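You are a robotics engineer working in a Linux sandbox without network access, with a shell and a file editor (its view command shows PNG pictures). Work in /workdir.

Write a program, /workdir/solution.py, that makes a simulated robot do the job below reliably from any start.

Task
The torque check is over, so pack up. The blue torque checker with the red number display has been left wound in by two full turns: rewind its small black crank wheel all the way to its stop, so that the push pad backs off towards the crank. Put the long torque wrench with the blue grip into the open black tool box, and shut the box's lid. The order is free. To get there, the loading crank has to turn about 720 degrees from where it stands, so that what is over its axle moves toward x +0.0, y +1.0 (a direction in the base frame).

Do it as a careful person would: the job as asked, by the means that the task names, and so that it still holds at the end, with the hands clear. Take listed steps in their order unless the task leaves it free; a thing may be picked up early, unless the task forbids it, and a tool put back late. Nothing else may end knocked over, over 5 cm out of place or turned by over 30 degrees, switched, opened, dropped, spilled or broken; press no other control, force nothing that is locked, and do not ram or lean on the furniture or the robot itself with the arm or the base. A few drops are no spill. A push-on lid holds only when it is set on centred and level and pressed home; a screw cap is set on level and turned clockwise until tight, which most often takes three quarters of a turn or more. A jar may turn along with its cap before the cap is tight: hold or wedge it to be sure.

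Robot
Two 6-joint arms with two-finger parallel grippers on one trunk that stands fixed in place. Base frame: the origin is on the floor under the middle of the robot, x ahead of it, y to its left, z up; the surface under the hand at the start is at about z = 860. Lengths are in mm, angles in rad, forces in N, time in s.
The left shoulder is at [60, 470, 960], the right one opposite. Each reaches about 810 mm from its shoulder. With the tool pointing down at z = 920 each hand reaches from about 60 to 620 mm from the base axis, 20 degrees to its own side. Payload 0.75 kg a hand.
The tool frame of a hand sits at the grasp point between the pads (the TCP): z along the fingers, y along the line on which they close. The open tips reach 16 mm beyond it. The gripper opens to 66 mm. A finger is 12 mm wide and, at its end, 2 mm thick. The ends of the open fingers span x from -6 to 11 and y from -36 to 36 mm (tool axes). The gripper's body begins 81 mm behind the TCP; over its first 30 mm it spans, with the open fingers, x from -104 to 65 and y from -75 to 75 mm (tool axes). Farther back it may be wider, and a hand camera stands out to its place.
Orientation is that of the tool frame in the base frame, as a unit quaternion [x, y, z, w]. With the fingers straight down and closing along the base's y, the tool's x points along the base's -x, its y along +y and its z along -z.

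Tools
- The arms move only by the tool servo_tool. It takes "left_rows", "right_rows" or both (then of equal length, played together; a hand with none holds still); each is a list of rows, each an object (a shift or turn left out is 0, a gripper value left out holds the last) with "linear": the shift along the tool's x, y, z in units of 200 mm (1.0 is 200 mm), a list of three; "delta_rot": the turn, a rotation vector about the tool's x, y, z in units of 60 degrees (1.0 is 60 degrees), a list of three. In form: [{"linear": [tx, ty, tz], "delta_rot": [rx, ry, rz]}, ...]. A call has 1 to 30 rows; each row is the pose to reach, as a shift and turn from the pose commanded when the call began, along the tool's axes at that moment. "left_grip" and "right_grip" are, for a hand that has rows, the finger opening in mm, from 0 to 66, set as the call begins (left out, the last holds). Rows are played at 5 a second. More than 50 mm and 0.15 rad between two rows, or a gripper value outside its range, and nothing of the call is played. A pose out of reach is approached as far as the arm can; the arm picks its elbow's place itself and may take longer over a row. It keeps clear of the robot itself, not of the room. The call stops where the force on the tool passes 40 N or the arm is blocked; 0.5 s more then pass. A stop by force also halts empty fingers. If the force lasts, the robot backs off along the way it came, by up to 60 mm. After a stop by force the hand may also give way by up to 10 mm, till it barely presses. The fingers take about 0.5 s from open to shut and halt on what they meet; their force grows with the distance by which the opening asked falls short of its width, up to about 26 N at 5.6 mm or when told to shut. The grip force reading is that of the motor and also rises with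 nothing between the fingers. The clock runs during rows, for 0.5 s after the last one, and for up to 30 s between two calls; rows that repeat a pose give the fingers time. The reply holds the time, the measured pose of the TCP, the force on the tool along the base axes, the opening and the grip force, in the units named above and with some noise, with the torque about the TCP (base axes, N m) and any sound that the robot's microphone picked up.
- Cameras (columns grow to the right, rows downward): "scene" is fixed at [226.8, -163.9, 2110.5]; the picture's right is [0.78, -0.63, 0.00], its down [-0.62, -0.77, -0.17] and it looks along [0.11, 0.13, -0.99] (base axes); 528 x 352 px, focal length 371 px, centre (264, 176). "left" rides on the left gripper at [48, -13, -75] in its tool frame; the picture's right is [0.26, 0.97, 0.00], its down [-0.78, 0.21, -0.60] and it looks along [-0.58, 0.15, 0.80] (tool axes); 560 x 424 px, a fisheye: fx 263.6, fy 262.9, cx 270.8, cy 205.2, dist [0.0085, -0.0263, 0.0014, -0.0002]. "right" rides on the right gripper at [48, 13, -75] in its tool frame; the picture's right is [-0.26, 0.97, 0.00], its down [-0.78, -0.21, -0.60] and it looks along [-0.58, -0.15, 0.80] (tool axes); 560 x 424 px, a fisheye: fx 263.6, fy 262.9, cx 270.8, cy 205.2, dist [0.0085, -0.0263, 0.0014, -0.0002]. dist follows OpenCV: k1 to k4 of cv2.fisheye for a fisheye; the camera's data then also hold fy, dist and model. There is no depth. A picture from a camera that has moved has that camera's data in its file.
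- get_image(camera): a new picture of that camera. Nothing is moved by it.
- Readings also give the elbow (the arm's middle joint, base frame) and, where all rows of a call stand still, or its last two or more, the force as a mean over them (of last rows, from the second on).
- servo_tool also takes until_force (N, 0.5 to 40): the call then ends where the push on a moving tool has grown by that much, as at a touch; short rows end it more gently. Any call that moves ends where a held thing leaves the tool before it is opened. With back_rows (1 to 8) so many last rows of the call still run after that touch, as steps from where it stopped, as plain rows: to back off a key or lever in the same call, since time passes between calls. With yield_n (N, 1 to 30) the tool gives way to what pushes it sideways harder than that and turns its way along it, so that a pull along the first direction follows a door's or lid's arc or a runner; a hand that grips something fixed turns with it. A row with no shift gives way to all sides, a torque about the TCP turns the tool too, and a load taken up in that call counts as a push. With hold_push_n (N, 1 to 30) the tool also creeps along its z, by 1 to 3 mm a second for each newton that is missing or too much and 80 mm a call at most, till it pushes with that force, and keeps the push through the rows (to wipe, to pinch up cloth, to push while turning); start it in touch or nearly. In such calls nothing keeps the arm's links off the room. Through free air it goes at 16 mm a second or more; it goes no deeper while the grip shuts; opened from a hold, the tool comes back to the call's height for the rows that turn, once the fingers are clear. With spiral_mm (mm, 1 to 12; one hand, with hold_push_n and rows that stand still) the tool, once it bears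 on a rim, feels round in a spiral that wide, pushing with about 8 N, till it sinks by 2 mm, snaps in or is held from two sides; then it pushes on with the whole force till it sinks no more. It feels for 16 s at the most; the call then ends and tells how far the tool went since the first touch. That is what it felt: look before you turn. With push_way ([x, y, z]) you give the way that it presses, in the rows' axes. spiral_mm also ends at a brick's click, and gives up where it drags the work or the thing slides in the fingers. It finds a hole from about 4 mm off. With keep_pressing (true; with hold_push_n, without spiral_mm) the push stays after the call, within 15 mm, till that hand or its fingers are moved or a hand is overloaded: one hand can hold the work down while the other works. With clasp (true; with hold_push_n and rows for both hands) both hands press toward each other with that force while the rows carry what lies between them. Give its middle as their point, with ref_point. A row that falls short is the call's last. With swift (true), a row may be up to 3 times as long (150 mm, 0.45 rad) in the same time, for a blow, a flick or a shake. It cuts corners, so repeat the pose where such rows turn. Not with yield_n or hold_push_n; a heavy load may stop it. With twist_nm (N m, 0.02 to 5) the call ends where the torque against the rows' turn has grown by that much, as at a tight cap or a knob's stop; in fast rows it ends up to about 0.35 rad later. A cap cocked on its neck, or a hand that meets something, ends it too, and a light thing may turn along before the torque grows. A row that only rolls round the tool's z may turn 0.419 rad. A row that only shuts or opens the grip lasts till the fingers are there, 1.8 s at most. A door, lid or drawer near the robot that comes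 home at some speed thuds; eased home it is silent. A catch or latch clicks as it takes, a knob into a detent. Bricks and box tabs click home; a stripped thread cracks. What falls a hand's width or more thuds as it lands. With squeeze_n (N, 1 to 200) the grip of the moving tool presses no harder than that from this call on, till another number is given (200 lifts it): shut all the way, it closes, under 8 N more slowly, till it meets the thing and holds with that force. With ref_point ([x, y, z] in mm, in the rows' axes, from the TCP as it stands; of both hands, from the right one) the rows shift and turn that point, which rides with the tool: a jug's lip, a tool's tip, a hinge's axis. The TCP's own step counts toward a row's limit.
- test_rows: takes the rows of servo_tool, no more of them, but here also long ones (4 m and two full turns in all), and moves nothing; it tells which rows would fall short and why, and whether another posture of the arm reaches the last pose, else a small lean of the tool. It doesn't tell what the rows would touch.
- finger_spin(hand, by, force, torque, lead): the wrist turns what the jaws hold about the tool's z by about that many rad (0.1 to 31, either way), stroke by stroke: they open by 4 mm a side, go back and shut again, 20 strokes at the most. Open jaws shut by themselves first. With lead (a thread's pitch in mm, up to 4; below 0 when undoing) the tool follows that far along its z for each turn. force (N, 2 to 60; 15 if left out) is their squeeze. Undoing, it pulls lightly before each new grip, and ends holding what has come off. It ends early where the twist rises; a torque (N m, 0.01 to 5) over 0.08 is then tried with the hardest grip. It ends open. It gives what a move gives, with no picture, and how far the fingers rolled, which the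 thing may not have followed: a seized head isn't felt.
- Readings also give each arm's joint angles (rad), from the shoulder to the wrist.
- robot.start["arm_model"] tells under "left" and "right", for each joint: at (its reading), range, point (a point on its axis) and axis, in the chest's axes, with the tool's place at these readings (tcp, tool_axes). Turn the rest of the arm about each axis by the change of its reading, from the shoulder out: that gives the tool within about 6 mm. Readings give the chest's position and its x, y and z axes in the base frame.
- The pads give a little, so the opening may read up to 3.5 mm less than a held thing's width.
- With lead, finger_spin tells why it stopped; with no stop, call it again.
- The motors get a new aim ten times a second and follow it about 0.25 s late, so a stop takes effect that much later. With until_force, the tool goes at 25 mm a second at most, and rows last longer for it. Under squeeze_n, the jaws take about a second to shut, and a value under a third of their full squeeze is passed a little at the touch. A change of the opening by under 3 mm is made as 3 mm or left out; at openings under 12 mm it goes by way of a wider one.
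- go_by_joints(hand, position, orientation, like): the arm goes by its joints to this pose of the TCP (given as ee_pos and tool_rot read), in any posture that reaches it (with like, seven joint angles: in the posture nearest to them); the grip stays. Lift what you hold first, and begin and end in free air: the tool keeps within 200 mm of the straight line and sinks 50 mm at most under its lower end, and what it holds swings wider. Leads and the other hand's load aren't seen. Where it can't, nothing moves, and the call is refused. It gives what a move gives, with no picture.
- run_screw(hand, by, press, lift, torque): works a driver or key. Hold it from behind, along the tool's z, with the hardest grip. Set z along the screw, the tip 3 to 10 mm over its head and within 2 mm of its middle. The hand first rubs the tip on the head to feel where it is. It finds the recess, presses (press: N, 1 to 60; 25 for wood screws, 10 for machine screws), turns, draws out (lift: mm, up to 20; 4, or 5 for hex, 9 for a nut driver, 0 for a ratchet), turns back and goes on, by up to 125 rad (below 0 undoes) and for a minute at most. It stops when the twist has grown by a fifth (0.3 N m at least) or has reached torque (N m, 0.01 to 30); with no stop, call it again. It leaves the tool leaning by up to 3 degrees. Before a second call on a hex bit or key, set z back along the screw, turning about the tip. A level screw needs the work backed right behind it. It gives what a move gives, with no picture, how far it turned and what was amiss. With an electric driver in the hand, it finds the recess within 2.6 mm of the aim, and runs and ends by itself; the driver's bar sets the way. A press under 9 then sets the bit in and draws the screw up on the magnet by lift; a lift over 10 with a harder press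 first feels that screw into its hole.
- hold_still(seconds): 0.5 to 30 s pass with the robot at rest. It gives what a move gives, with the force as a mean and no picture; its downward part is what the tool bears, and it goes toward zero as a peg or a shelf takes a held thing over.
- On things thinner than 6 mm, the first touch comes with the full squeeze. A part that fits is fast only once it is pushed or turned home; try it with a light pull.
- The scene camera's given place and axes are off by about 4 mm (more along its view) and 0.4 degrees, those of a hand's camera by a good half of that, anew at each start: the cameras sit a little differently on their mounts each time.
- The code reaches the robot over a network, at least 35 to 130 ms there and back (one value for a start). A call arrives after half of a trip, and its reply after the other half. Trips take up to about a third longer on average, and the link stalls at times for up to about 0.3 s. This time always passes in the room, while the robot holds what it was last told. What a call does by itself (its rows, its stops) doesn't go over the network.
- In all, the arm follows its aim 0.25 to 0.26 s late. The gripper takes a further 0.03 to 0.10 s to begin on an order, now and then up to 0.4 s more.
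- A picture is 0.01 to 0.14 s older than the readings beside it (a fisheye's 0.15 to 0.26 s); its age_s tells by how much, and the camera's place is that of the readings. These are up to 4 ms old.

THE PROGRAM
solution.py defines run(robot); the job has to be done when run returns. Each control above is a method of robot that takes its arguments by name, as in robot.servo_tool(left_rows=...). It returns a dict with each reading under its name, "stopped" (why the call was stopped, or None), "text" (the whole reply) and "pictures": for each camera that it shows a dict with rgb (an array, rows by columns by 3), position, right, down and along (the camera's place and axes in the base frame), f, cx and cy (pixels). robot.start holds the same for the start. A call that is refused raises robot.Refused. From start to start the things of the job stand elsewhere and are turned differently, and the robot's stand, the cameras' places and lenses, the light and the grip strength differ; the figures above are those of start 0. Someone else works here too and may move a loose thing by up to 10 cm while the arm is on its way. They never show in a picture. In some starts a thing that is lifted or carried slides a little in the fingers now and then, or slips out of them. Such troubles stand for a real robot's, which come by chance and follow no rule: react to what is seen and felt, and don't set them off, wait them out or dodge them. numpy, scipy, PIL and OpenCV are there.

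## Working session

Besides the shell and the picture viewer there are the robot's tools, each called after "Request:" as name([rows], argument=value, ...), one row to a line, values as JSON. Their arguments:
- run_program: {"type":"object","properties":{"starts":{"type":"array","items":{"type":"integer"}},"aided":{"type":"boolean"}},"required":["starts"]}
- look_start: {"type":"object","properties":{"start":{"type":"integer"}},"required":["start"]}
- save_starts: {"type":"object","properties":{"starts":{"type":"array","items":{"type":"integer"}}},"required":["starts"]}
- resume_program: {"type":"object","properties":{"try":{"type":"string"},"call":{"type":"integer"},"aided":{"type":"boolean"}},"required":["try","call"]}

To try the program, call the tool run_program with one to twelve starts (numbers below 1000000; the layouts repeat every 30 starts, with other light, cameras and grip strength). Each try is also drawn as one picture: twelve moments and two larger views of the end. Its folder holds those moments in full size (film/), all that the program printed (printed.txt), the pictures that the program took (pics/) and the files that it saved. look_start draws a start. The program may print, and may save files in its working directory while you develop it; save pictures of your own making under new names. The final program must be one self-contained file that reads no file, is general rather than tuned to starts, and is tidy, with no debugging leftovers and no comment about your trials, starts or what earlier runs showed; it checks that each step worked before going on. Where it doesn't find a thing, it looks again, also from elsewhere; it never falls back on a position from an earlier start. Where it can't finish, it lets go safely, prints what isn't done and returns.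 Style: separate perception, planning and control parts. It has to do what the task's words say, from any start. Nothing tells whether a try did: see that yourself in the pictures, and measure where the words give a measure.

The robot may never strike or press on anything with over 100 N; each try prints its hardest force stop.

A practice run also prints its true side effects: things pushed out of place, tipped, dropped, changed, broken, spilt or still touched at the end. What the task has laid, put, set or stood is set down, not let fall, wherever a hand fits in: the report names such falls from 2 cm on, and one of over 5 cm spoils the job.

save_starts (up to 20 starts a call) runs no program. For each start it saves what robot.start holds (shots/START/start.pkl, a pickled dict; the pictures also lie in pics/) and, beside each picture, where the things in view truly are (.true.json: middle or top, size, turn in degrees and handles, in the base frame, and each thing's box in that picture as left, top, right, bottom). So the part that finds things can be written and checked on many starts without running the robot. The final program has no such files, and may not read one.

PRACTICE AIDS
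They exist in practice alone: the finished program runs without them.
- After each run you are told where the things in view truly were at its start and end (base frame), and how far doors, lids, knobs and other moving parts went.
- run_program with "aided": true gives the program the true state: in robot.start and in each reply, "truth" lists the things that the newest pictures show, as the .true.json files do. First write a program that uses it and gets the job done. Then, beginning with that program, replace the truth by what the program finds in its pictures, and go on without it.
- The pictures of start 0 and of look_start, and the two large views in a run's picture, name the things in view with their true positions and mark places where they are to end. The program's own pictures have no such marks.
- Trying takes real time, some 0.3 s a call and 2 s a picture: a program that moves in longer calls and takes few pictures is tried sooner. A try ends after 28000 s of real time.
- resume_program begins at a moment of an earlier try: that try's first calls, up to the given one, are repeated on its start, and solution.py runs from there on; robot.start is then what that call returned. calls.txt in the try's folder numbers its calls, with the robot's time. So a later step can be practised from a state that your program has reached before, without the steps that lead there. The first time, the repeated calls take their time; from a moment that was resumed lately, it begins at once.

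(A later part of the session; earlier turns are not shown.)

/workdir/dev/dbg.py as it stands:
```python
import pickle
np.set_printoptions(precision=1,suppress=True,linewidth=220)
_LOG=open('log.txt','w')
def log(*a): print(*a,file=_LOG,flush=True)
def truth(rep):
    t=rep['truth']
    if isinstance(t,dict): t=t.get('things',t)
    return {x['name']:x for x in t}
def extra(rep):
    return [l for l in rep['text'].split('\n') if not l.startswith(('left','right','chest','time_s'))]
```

View /workdir/v/m0.png

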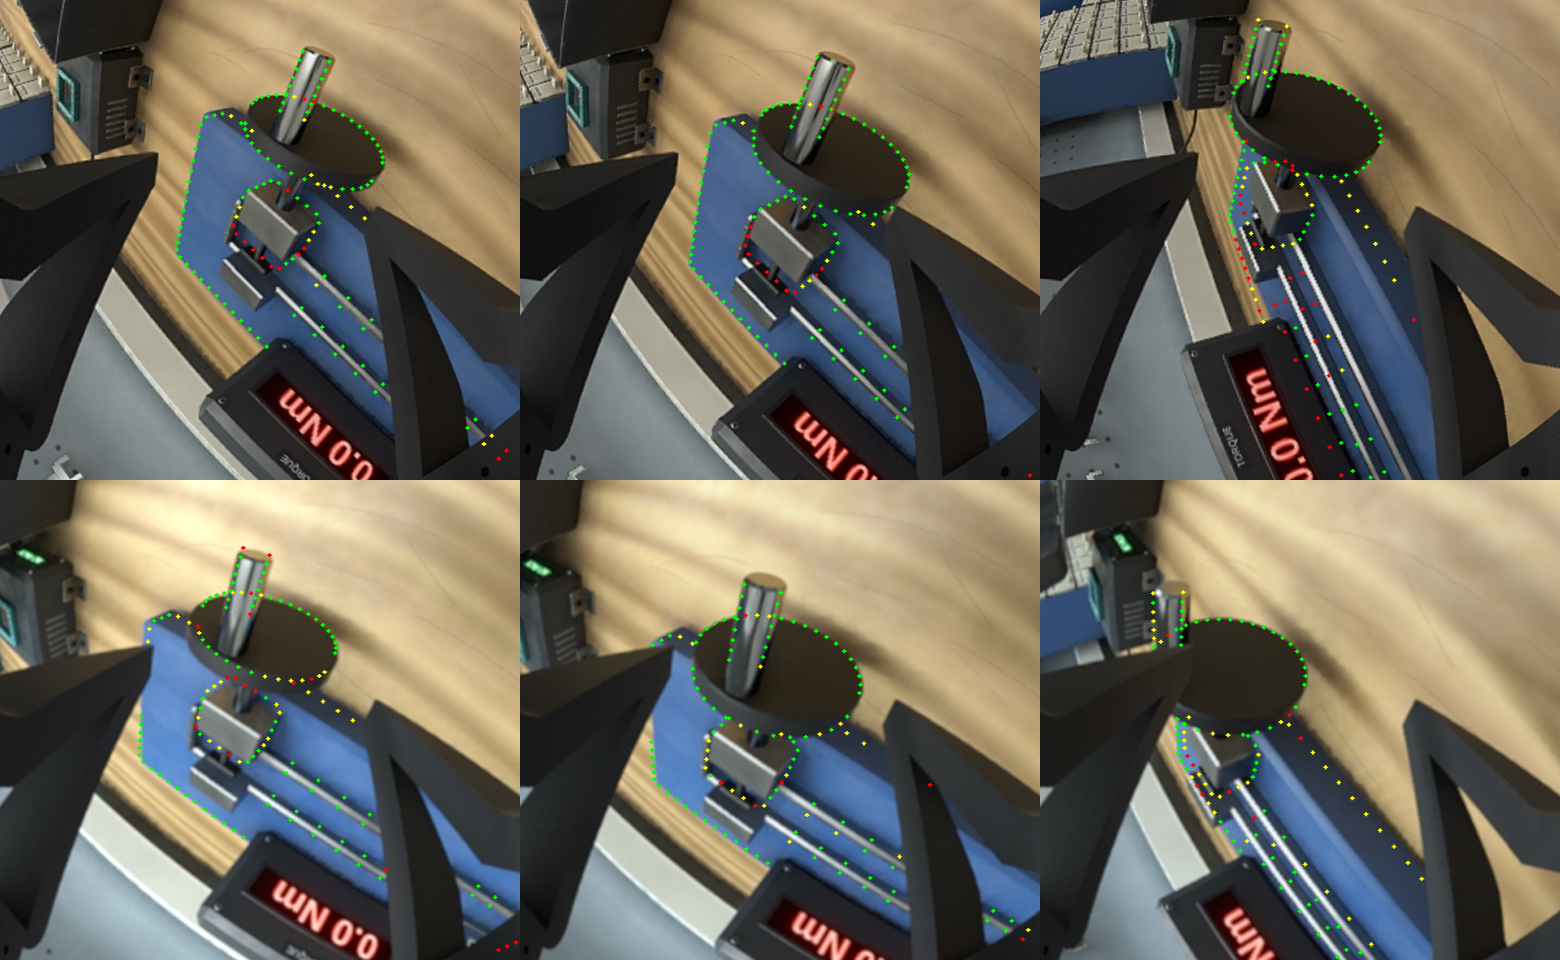

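```bash
cd /workdir && ls -la . src dev && cat mk.sh && cat src/a_geometry.py src/b_things.py
```

```text
.:
total 92
drwxr-xr-x  9 agent agent  4096 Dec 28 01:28 .
drwxr-xr-x 22 root  root   4096 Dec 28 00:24 ..
drwxr-xr-x  2 agent agent  4096 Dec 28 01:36 dev
-rwxr-xr-x  1 agent agent   213 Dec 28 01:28 mk.sh
-rw-r--r--  1 agent agent   757 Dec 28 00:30 mont.py
drwxr-xr-x  2 agent agent  4096 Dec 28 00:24 pics
drwxr-xr-x 14 agent agent  4096 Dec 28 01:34 runs
drwxr-xr-x 22 agent agent  4096 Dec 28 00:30 shots
-rw-r--r--  1 agent agent   531 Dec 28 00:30 show_truth.py
-rw-r--r--  1 agent agent 41417 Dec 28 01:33 solution.py
drwxr-xr-x  2 agent agent  4096 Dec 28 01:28 src
drwxr-xr-x  3 agent agent  4096 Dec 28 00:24 start0
drwxr-xr-x  2 agent agent  4096 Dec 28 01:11 v

dev:
total 72
drwxr-xr-x 2 agent agent 4096 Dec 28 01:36 .
drwxr-xr-x 9 agent agent 4096 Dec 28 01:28 ..
-rw-r--r-- 1 agent agent 1880 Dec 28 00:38 cam.py
-rw-r--r-- 1 agent agent  381 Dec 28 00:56 dbg.py
-rw-r--r-- 1 agent agent 2590 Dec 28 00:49 kin.py
-rw-r--r-- 1 agent agent 2797 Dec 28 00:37 lib0.py
-rw-r--r-- 1 agent agent 2665 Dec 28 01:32 offl.py
-rw-r--r-- 1 agent agent 1005 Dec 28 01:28 t_box.py
-rw-r--r-- 1 agent agent 1924 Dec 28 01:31 t_cal.py
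-rw-r--r-- 1 agent agent 4340 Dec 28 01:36 t_cal2.py
-rw-r--r-- 1 agent agent  941 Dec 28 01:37 t_chk.py
-rw-r--r-- 1 agent agent 1420 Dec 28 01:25 t_col.py
-rw-r--r-- 1 agent agent 1018 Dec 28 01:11 t_dbg.py
-rw-r--r-- 1 agent agent 1585 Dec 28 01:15 t_plan.py
-rw-r--r-- 1 agent agent 4426 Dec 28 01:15 x_lid.py
-rw-r--r-- 1 agent agent  547 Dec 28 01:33 x_views.py

src:
total 60
drwxr-xr-x 2 agent agent  4096 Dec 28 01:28 .
drwxr-xr-x 9 agent agent  4096 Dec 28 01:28 ..
-rw-r--r-- 1 agent agent  2720 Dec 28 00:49 a_geometry.py
-rw-r--r-- 1 agent agent  3893 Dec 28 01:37 b_things.py
-rw-r--r-- 1 agent agent 10108 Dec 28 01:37 c_perception.py
-rw-r--r-- 1 agent agent  4451 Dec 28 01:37 cc_models.py
-rw-r--r-- 1 agent agent  8702 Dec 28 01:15 d_planning.py
-rw-r--r-- 1 agent agent  7970 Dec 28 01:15 e_plan_jobs.py
-rw-r--r-- 1 agent agent  3312 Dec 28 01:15 g_arm.py
#!/bin/bash
# usage: mk.sh [experiment files...]   builds /tmp/sol.py and solution.py
cd /workdir; cat $(LC_ALL=C ls src/*.py) > /tmp/sol.py
if [ $# -gt 0 ]; then cat /tmp/sol.py dev/dbg.py "$@" > solution.py; fi
"""Packs up a torque checking bench: wrench into the tool box, lid shut, crank wound back.

Lengths are in mm and angles in rad, in the robot's base frame. Poses are 4x4 matrices.
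"""
from dataclasses import dataclass, replace

import cv2
import numpy as np
from scipy.spatial.transform import Rotation

rad = np.radians
X, Y, Z = np.eye(3)


class Trouble(Exception):
    """A step did not work."""


# ======================================================================================
# Geometry
# ======================================================================================

def unit(v):
    v = np.asarray(v, float)
    return v / np.maximum(np.linalg.norm(v, axis=-1, keepdims=True), 1e-9)


def wrap(angle):
    return (angle + np.pi) % (2 * np.pi) - np.pi


def frame(position=(0, 0, 0), rotation=np.eye(3)):
    """Pose(s) from position(s) and rotation matrix(es)."""
    position, rotation = np.asarray(position, float), np.asarray(rotation, float)
    pose = np.zeros(np.broadcast_shapes(position.shape[:-1], rotation.shape[:-2]) + (4, 4))
    pose[..., :3, :3], pose[..., :3, 3], pose[..., 3, 3] = rotation, position, 1
    return pose


def spin(vector):
    """Rotation matrix(es) of rotation vector(s)."""
    vector = np.asarray(vector, float)
    return Rotation.from_rotvec(vector.reshape(-1, 3)).as_matrix().reshape(vector.shape + (3,))


def turn(axis, angle):
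    """Rotation matrix(es) about one axis."""
    return spin(np.multiply.outer(angle, axis))


def rotation_vector(rotation):
    return Rotation.from_matrix(rotation).as_rotvec()


def carry(pose, points):
    """Points (..., n, 3) given in the frame(s) `pose`, in the parent frame."""
    return points @ np.swapaxes(pose[..., :3, :3], -1, -2) + pose[..., None, :3, 3]


def shifted(pose, offset):
    return frame(pose[..., :3, 3] + offset, pose[..., :3, :3])


def flat_pose(x, y, z, yaw):
    return frame(np.stack(np.broadcast_arrays(x, y, z), -1), turn(Z, yaw))


def heading(pose):
    return np.arctan2(pose[..., 1, 0], pose[..., 0, 0])


def pose_line(start, end, step, step_turn=0.08):
    """Evenly spaced poses after `start`, up to and including `end`."""
    shift = end[:3, 3] - start[:3, 3]
    swing = rotation_vector(end[:3, :3] @ start[:3, :3].T)
    count = int(max(1, np.ceil(np.linalg.norm(shift) / step), np.ceil(np.linalg.norm(swing) / step_turn)))
    part = np.arange(1, count + 1)[:, None] / count
    return frame(start[:3, 3] + part * shift, spin(part * swing) @ start[:3, :3])


def lattice(*axes):
    """All combinations of the values on the axes, one per row."""
    return np.stack(np.meshgrid(*axes, indexing="ij"), -1).reshape(-1, len(axes))


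POINTING_DOWN = np.column_stack([-X, Y, -Z])
# ======================================================================================
# The things of the job: their shapes and where they stand
# ======================================================================================

BENCH = 860.0


def blocks(pose, *extents):
    """Solid blocks given by their (x0, x1, y0, y1, z0, z1) in a frame, as (pose, half size) pairs."""
    spans = np.array(extents, float).reshape(-1, 3, 2)
    return [(pose @ frame(span.mean(1)), (span[:, 1] - span[:, 0]) / 2) for span in spans]


@dataclass(frozen=True)
class Box:
    """The tool box. Its frame lies on the bench under its middle, y pointing at the hinge.

    The lid's frame lies on the hinge; the shut lid reaches out along -y and rises along z.
    """
    pose: np.ndarray
    lid: float

    HALF_LENGTH, HALF_WIDTH, RIM, FLOOR = 198.0, 102.0, 123.0, 4.0
    FLOOR_HALF_LENGTH, FLOOR_HALF_WIDTH = 188.5, 92.5
    HINGE = np.array([0.0, 106.0, 124.0])
    LID_FRONT, LID_TOP, WIDE_OPEN = -209.0, 52.0, rad(105)

    def lid_pose(self, angle=None):
        return self.pose @ frame(self.HINGE, turn(-X, self.lid if angle is None else angle))

    def solids(self):
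        a, b, h, front, top = self.HALF_LENGTH, self.HALF_WIDTH, self.RIM, self.LID_FRONT, self.LID_TOP
        body = blocks(self.pose, (-a - 3, a + 3, -b - 5, -b + 3, 0, h), (-a - 3, a + 3, b - 3, b + 3, 0, h),
                      (-a - 3, -a + 3, -b, b, 0, h), (a - 3, a + 3, -b, b, 0, h), (-a, a, -b, b, 0, self.FLOOR))
        lid = blocks(self.lid_pose(), (-a, a, front, 0, top - 4, top), (-a, a, front - 4, front + 3, -6, top - 6),
                     (-a - 3, -a + 3, front, 0, 0, top), (a - 3, a + 3, front, 0, 0, top),
                     (-a, a, -6, 0, 0, top), (-80, 80, -122, -92, top, top + 35))
        return body + lid

    def holds(self, point):
        x, y, _ = carry(np.linalg.inv(self.pose), point[None])[0]
        return abs(x) < self.HALF_LENGTH and abs(y) < self.HALF_WIDTH


@dataclass(frozen=True)
class Wrench:
    """The torque wrench. Its frame lies in its middle, x pointing at the blue grip."""
    pose: np.ndarray

    HALF_LENGTH, RADIUS, SHAFT_RADIUS, GRIP_FROM, HEAD_TO = 166.0, 13.0, 8.0, 64.0, -136.0
    BALANCE = 11.0

    def ends(self):
        return carry(self.pose, np.outer([-1, 1], X) * self.HALF_LENGTH)

    def solids(self):
        a, r = self.HALF_LENGTH, self.RADIUS
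        return blocks(self.pose, (self.GRIP_FROM, a, -r, r, -r, r), (-a, self.HEAD_TO, -r, r, -r, r))


@dataclass(frozen=True)
class Checker:
    """The torque checker. Its frame lies on the crank's axle, x pointing along it into the checker.

    The crank's angle counts from the peg being on top, in the sense that winds the pad back.
    """
    pose: np.ndarray

    THROW, PEG_RADIUS, PEG_SPAN = 35.0, 6.5, (-68.0, -15.5)
    WHEEL_RADIUS, WHEEL_SPAN = 43.0, (-15.5, -4.5)
    PLATE = (44.0, 232.0, -114.0, 371.0, -45.0, -16.0)
    BEARING = (49.0, 88.0, -24.0, 24.0, -16.0, 17.0)
    DISPLAY = (175.0, 240.0, 55.0, 285.0, -25.0, 95.0)
    RAILS = ((84.0, -2.5), (130.0, -2.5))
    AXLE_HEIGHT = 55.0

    @classmethod
    def peg(cls, angle, x):
        """Point(s) on the peg's axis, in the checker's frame."""
        return np.stack(np.broadcast_arrays(x, cls.THROW * np.sin(angle), cls.THROW * np.cos(angle)), -1)

    def solids(self, with_crank=True):
        r = self.WHEEL_RADIUS
        crank = [(self.PEG_SPAN[0], 55, -r, r, -r, r)] if with_crank else []
        return blocks(self.pose, self.PLATE, self.BEARING, (80, 200, -45, 345, -25, 35),
                      self.DISPLAY, *crank)

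    def surroundings(self):
        """The bench, and the walls and cabinets behind and beside it."""
        return blocks(self.pose, (-2000, 2000, -2000, 2000, -500, -self.AXLE_HEIGHT),
                      (310, 2000, -2000, 2000, -500, 2000), (-2000, 2000, 520, 2000, -500, 2000))
```

```bash
cd /workdir && cat src/c_perception.py src/cc_models.py
```

```text
# ======================================================================================
# Perception: outlines of the things are fitted to the edges in the pictures
# ======================================================================================

COOL, BLUE, LIGHT = range(3)
MARK = np.dtype([("at", "f4", 3), ("along", "f4", 3), ("out", "f4", 3), ("faces", "f4", (2, 3)),
                 ("radius", "f4"), ("depth", "f4"), ("shade", "i4"), ("weight", "f4")])


def marks(at, along, out, shade, weight=1.0, faces=0, radius=0, depth=25):
    """Places on an outline where a shade is stronger inside than outside (weaker if weight < 0).

    The outline runs `radius` beside `at`, on the side `out`, and the inside is at least `depth` wide.
    Where the normals of two `faces` are given, it is an outline only while just one of them is seen.
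    """
    made = np.zeros(len(at), MARK)
    for name, value in zip(MARK.names, (at, along, out, faces, radius, depth, shade, weight)):
        made[name] = value
    return made


def edge(start, end, out, shade, count, **options):
    start, end = np.array(start, float), np.array(end, float)
    part = (np.arange(count)[:, None] + 0.5) / count
    return marks(start + part * (end - start), unit(end - start), out, shade, **options)


def rod(start, end, radius, shade, count, **options):
    side = np.cross(Z, np.subtract(end, start))
    return np.concatenate([edge(start, end, way * side, shade, count, radius=radius, depth=radius, **options)
                           for way in (-1, 1)])


def rod_end(middle, radius, facing, shade, count, **options):
    """The round edge at an end of a rod that lies along x."""
    radial = turn(X, np.arange(count) * 2 * np.pi / count) @ Z
    faces = np.stack([radial, np.broadcast_to(facing * X, radial.shape)], 1)
    return marks(middle + radius * radial, np.cross(X, radial), faces.sum(1), shade, faces=faces, **options)


def block_outline(extent, shade, spacing, rounding=0.0, **options):
    low, high = np.reshape(extent, (3, 2)).T + np.array([[rounding], [-rounding]])
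    made = []
    for axis, first, second in lattice(range(3), (-1, 1), (-1, 1)):
        faces = np.eye(3)[[axis - 1, axis - 2]] * [[first], [second]]
        start = np.where(faces.sum(0) > 0, high, low)
        length = high[axis] - low[axis]
        made.append(edge(start, start + length * np.eye(3)[axis], faces.sum(0), shade, int(np.ceil(length / spacing)),
                         faces=faces, radius=rounding, **options))
    return np.concatenate(made)


def patch_outline(middle, half_a, half_b, shade, counts, **options):
    """The border of a flat rectangle."""
    return np.concatenate([edge(middle + way * out - along, middle + way * out + along, way * out, shade, count, **options)
                           for along, out, count in ((half_a, half_b, counts[0]), (half_b, half_a, counts[1]))
                           for way in (-1, 1)])


def crosses(eye, points, solids, spheres):
    """Tells for each point whether a solid or a sphere lies between it and the eye."""
    rays, hit = points - eye, np.zeros(len(points), bool)
    for pose, half in solids:
        start, ray = (eye - pose[:3, 3]) @ pose[:3, :3], rays @ pose[:3, :3] + 1e-9
        near, far = np.sort([(-half - start) / ray, (half - start) / ray], axis=0)
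        hit |= np.maximum(near.max(1), 0) < np.minimum(far.min(1), 1)
    offsets = spheres[:, :3] - eye
    part = np.clip(rays @ offsets.T / (rays ** 2).sum(1)[:, None], 0, 1)
    return hit | (np.linalg.norm(part[..., None] * rays[:, None] - offsets, axis=-1) < spheres[:, 3]).any(1)


class View:
    """A picture with its camera, and the spheres that cover the robot's own parts in front of it."""
    FISHEYE_CIRCLE = 1.03

    def __init__(self, picture, robot_spheres):
        self.picture, self.robot_spheres = picture, robot_spheres
        self.pose = frame(picture["position"], np.column_stack([picture[k] for k in ("right", "down", "along")]))
        self.fisheye = picture.get("model") == "fisheye"
        rgb = picture["rgb"].astype(np.float32)
        rgb *= 170 / max(np.percentile(rgb.mean(2), 85), 90)
        cool = rgb[..., 2] - rgb[..., 0]
        self.shades = np.stack([cool / 22, np.clip(cool - 4, 0, 50) / 10, np.sqrt(rgb.mean(2)) / 0.9])
        self.blurred = {}

    def pixels(self, points):
        """Columns and rows of points in the camera's frame."""
        x, y, z = np.moveaxis(points, -1, 0)
        camera = self.picture
        if self.fisheye:
            off_axis = np.hypot(x, y) + 1e-6
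            angle = np.arctan2(off_axis, z)
            scale = angle * np.polyval([*camera["dist"][::-1], 1], angle ** 2) / off_axis
        else:
            scale = 1 / np.maximum(z, 1)
        return camera["cx"] + camera["f"] * scale * x, camera["cy"] + camera.get("fy", camera["f"]) * scale * y

    def shows(self, column, row):
        height, width = self.shades.shape[1:]
        inside = (column > 1) & (column < width - 2) & (row > 1) & (row < height - 2)
        if self.fisheye:
            inside &= np.hypot(column - self.picture["cx"], row - self.picture["cy"]) < self.FISHEYE_CIRCLE * self.picture["f"]
        return inside

    def sample(self, shade, column, row, blur):
        if blur not in self.blurred:
            self.blurred[blur] = np.vstack([cv2.GaussianBlur(layer, (0, 0), blur) for layer in self.shades])
        return cv2.remap(self.blurred[blur], np.float32(column), np.float32(row + shade * self.shades.shape[1]),
                         cv2.INTER_LINEAR)

    def on_plane(self, layer, xs, ys, height):
        """A layer of the picture as a map of a level plane, indexed by x and y."""
        points = carry(np.linalg.inv(self.pose), lattice(xs, ys, [height])).reshape(len(xs), len(ys), 3)
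        column, row = self.pixels(points)
        return cv2.remap(layer, np.float32(column), np.float32(row), cv2.INTER_LINEAR) * self.shows(column, row)

    def agreement(self, poses, outline, reach):
        """For each pose and mark: the contrast found within `reach` pixels (-1 to 1), and the mark's weight."""
        seen = np.float32(np.linalg.inv(self.pose) @ poses)
        axes = np.swapaxes(seen[:, :3, :3], 1, 2)
        rays = outline["at"] + (axes @ seen[:, :3, 3:])[:, None, :, 0]
        across = unit(np.cross(outline["along"], rays)).astype(np.float32)
        across *= np.where(np.einsum("nmi,mi->nm", across, outline["out"]) < 0, -1, 1)[..., None]
        step = np.linalg.norm(rays, axis=-1) * np.float32(reach / self.picture["f"])
        counts = np.einsum("nmi,mki->nmk", rays, outline["faces"]).prod(-1) <= 0
        values = []
        for offset in (-np.minimum(step, outline["depth"]), step):
            column, row = self.pixels((rays + across * (outline["radius"] + offset)[..., None]) @ axes)
            counts &= self.shows(column, row)
            values.append(self.sample(outline["shade"], column, row, max(0.6, reach / 2.5)))
        contrast = (values[0] - values[1]) * np.sign(outline["weight"])
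        return contrast / (np.abs(contrast) + 1), counts * np.abs(outline["weight"])

    def unhidden(self, pose, outline, solids):
        """The marks that neither the solids nor the robot hide."""
        eye, points = self.pose[:3, 3], carry(pose, outline["at"])
        points = points + unit(eye - points) * (14 + 1.5 * outline["radius"][:, None])
        return outline[~crosses(eye, points, solids, self.robot_spheres)]


@dataclass(frozen=True)
class Fit:
    """Fitted values, the weight of the marks in view, and how well these agree with the picture."""
    values: np.ndarray
    weight: float
    quality: float

    @property
    def merit(self):
        return self.weight * (self.quality - 0.15)


def tally(view, poses, outlines, reach):
    """For each guess, its summed agreement and the summed weight; `poses` holds all guesses for each outline."""
    total = np.zeros((2, len(poses[0])))
    for part_poses, outline in zip(poses, outlines):
        if len(outline):
            contrast, weight = view.agreement(part_poses, outline, reach)
            total += (contrast * weight).sum(1), weight.sum(1)
    return total


def likely_guesses(view, model, guesses, spacing, reach, count):
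    """The best of many rough guesses, which lie `spacing` apart, and no two of them alike."""
    if not len(guesses):
        return []
    outlines = [outline[::2] for outline in model.outlines]
    score = np.concatenate([tally(view, model.poses(some), outlines, reach)[0]
                            for some in np.array_split(guesses, 1 + len(guesses) // 2000)])
    best = []
    for _ in range(count):
        best.append(guesses[np.argmax(score)])
        score[(np.abs(guesses - best[-1]) <= 2.5 * np.array(spacing)).all(1)] = -np.inf
    return best


def refine(view, model, guess, spread, reaches):
    """Improves a guess by drawing ever closer samples around the best ones so far."""
    rng = np.random.default_rng(0)
    guess, spread = np.array(guess, float), np.array(spread, float)
    mean, scatter = guess, np.diag(spread ** 2)
    for reach in reaches:
        solids = model.solids(mean)
        outlines = [view.unhidden(pose, outline, solids) for pose, outline in zip(model.poses(mean), model.outlines)]
        for _ in range(2 + len(guess) // 2):
            samples = rng.multivariate_normal(mean, scatter, 40 * len(guess), method="eigh")
            score = tally(view, model.poses(samples), outlines, reach)[0]
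            score -= 0.15 * (((samples - guess) / np.maximum(spread, 1e-9)) ** 2).sum(1)
            best = samples[np.argsort(-score)[:5 * len(guess)]]
            scatter = 0.3 * scatter + 0.7 * (best - mean).T @ (best - mean) / len(best)
            mean = best.mean(0)
    score, weight = tally(view, model.poses(mean[None]), outlines, reaches[-1])[:, 0]
    return Fit(mean, weight, score / max(weight, 1))


def best_fit(view, model, guesses, spread, reaches):
    fits = [refine(view, model, guess, spread, reaches) for guess in guesses]
    return max(fits, key=lambda fit: fit.merit, default=Fit(None, 0.0, 0.0))


class BoxModel:
    """Values: x, y, heading, lid angle."""

    def __init__(self):
        a, b, front, rounding = Box.HALF_LENGTH, Box.HALF_WIDTH, Box.LID_FRONT, 12
        walls = block_outline((-a, a, -b, b, 0, Box.RIM), COOL, 28)
        walls["at"] *= np.where(walls["at"][:, 2:] < 1, (0.985, 0.94, 1), 1)
        body = [walls[(walls["at"][:, 1] < b) | (walls["at"][:, 2] < Box.RIM)],
                patch_outline(Box.FLOOR * Z, Box.FLOOR_HALF_LENGTH * X, Box.FLOOR_HALF_WIDTH * Y, LIGHT, (14, 8))]
        top = block_outline((-a, a, front, 0, -rounding, Box.LID_TOP), COOL, 28, rounding)
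        lid = [top[(top["at"][:, 2] > 1) & (top["at"][:, 1] < -rounding - 1)]]
        for way in (-1, 1):
            latch = way * 113
            body.append(rod((latch - 20, -b - 4, 119), (latch + 20, -b - 4, 119), 3, LIGHT, 2))
            lid.append(patch_outline(np.array([latch, front - 1, 5.5]), 20 * X, 17.5 * Z, LIGHT, (3, 3), weight=1.5, depth=16))
            lid.append(edge((way * a, -10, 0), (way * a, front + 10, 0), (way, 0, -1), COOL, 7, faces=(way * X, -Z)))
        self.outlines = [np.concatenate(body), np.concatenate(lid)]

    @staticmethod
    def thing(values):
        x, y, yaw, lid = np.moveaxis(values, -1, 0)
        return Box(flat_pose(x, y, BENCH, yaw), np.clip(lid, 0, Box.WIDE_OPEN + 0.05))

    def poses(self, values):
        box = self.thing(values)
        return box.pose, box.lid_pose()

    def solids(self, values):
        return self.thing(values).solids()


class WrenchModel:
    """Values: x, y, z, heading, pitch. The chrome is cooler than the bench, and lighter than the box."""

    def __init__(self, chrome, around=()):
        end, grip, head, radius = Wrench.HALF_LENGTH, Wrench.GRIP_FROM, Wrench.HEAD_TO, Wrench.RADIUS
        self.around = list(around)
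        self.outlines = [np.concatenate([
            rod(grip * X, end * X, radius, BLUE, 10), rod(head * X, grip * X, Wrench.SHAFT_RADIUS, chrome, 16),
            rod_end(end * X, radius, 1, BLUE, 12), rod_end(grip * X, radius, -1, BLUE, 12),
            block_outline((-end, head, -15, 15, -radius, radius), chrome, 10, depth=14)])]

    @staticmethod
    def thing(values):
        return Wrench(frame(values[..., :3], turn(Z, values[..., 3]) @ turn(Y, values[..., 4])))

    def poses(self, values):
        return [self.thing(values).pose]

    def solids(self, values):
        return self.around


class CheckerModel:
    """Values: x, y, z, heading, crank angle, and the turn about `pivot` by which the camera's axes are off."""

    def __init__(self, around=(), pivot=np.zeros(3)):
        self.around, self.pivot = list(around), pivot
        (peg_end, _), (face, back) = Checker.PEG_SPAN, Checker.WHEEL_SPAN
        fixed = [block_outline(Checker.PLATE, BLUE, 14), block_outline(Checker.BEARING, BLUE, 10, weight=-1, depth=14),
                 rod_end(face * X, Checker.WHEEL_RADIUS, -1, LIGHT, 36, weight=-1.5, depth=8),
                 rod_end(back * X, Checker.WHEEL_RADIUS, 1, LIGHT, 36, weight=-1.5, depth=8)]
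        fixed += [rod((x, 40, z), (x, 280, z), 4.5, BLUE, 10, weight=-1) for x, z in Checker.RAILS]
        peg = rod(Checker.peg(0, peg_end + 2), Checker.peg(0, face - 12), Checker.PEG_RADIUS, COOL, 8)
        self.outlines = [np.concatenate(fixed), peg]

    @staticmethod
    def thing(values):
        return Checker(flat_pose(*np.moveaxis(values[..., :4], -1, 0)))

    def poses(self, values):
        pose = frame(self.pivot, spin(values[..., 5:])) @ shifted(self.thing(values).pose, -self.pivot)
        return pose, pose @ frame(rotation=turn(-X, values[..., 4]))

    def solids(self, values):
        wheel = [(*Checker.WHEEL_SPAN, -y, y, -z, z) for y, z in ((38, 18), (30, 30), (18, 38))]
        return self.around + blocks(self.poses(values)[0], Checker.BEARING, Checker.DISPLAY, *wheel)


SCENE_REACHES, HAND_REACHES = (4, 3, 2, 1.2), (14, 9, 6, 4, 2.5, 1.5)


def sight_crank(view, tool, checker, angle, around):
    """Fits the checker in a hand's picture. The hand's place is read well, but not how it is turned."""
    model = CheckerModel(around, tool[:3, 3])
    errors = rad(np.arange(-15, 16, 3))
    guesses = lattice(*checker.pose[:3, 3:], [heading(checker.pose)], [angle], errors, errors, errors)
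    guesses = likely_guesses(view, model, guesses, (1, 1, 1, 1, 1, *[rad(3)] * 3), 14, 2)
    return best_fit(view, model, guesses, (7, 7, 5, 0, 0.1, 0.04, 0.04, 0.04), HAND_REACHES)
```

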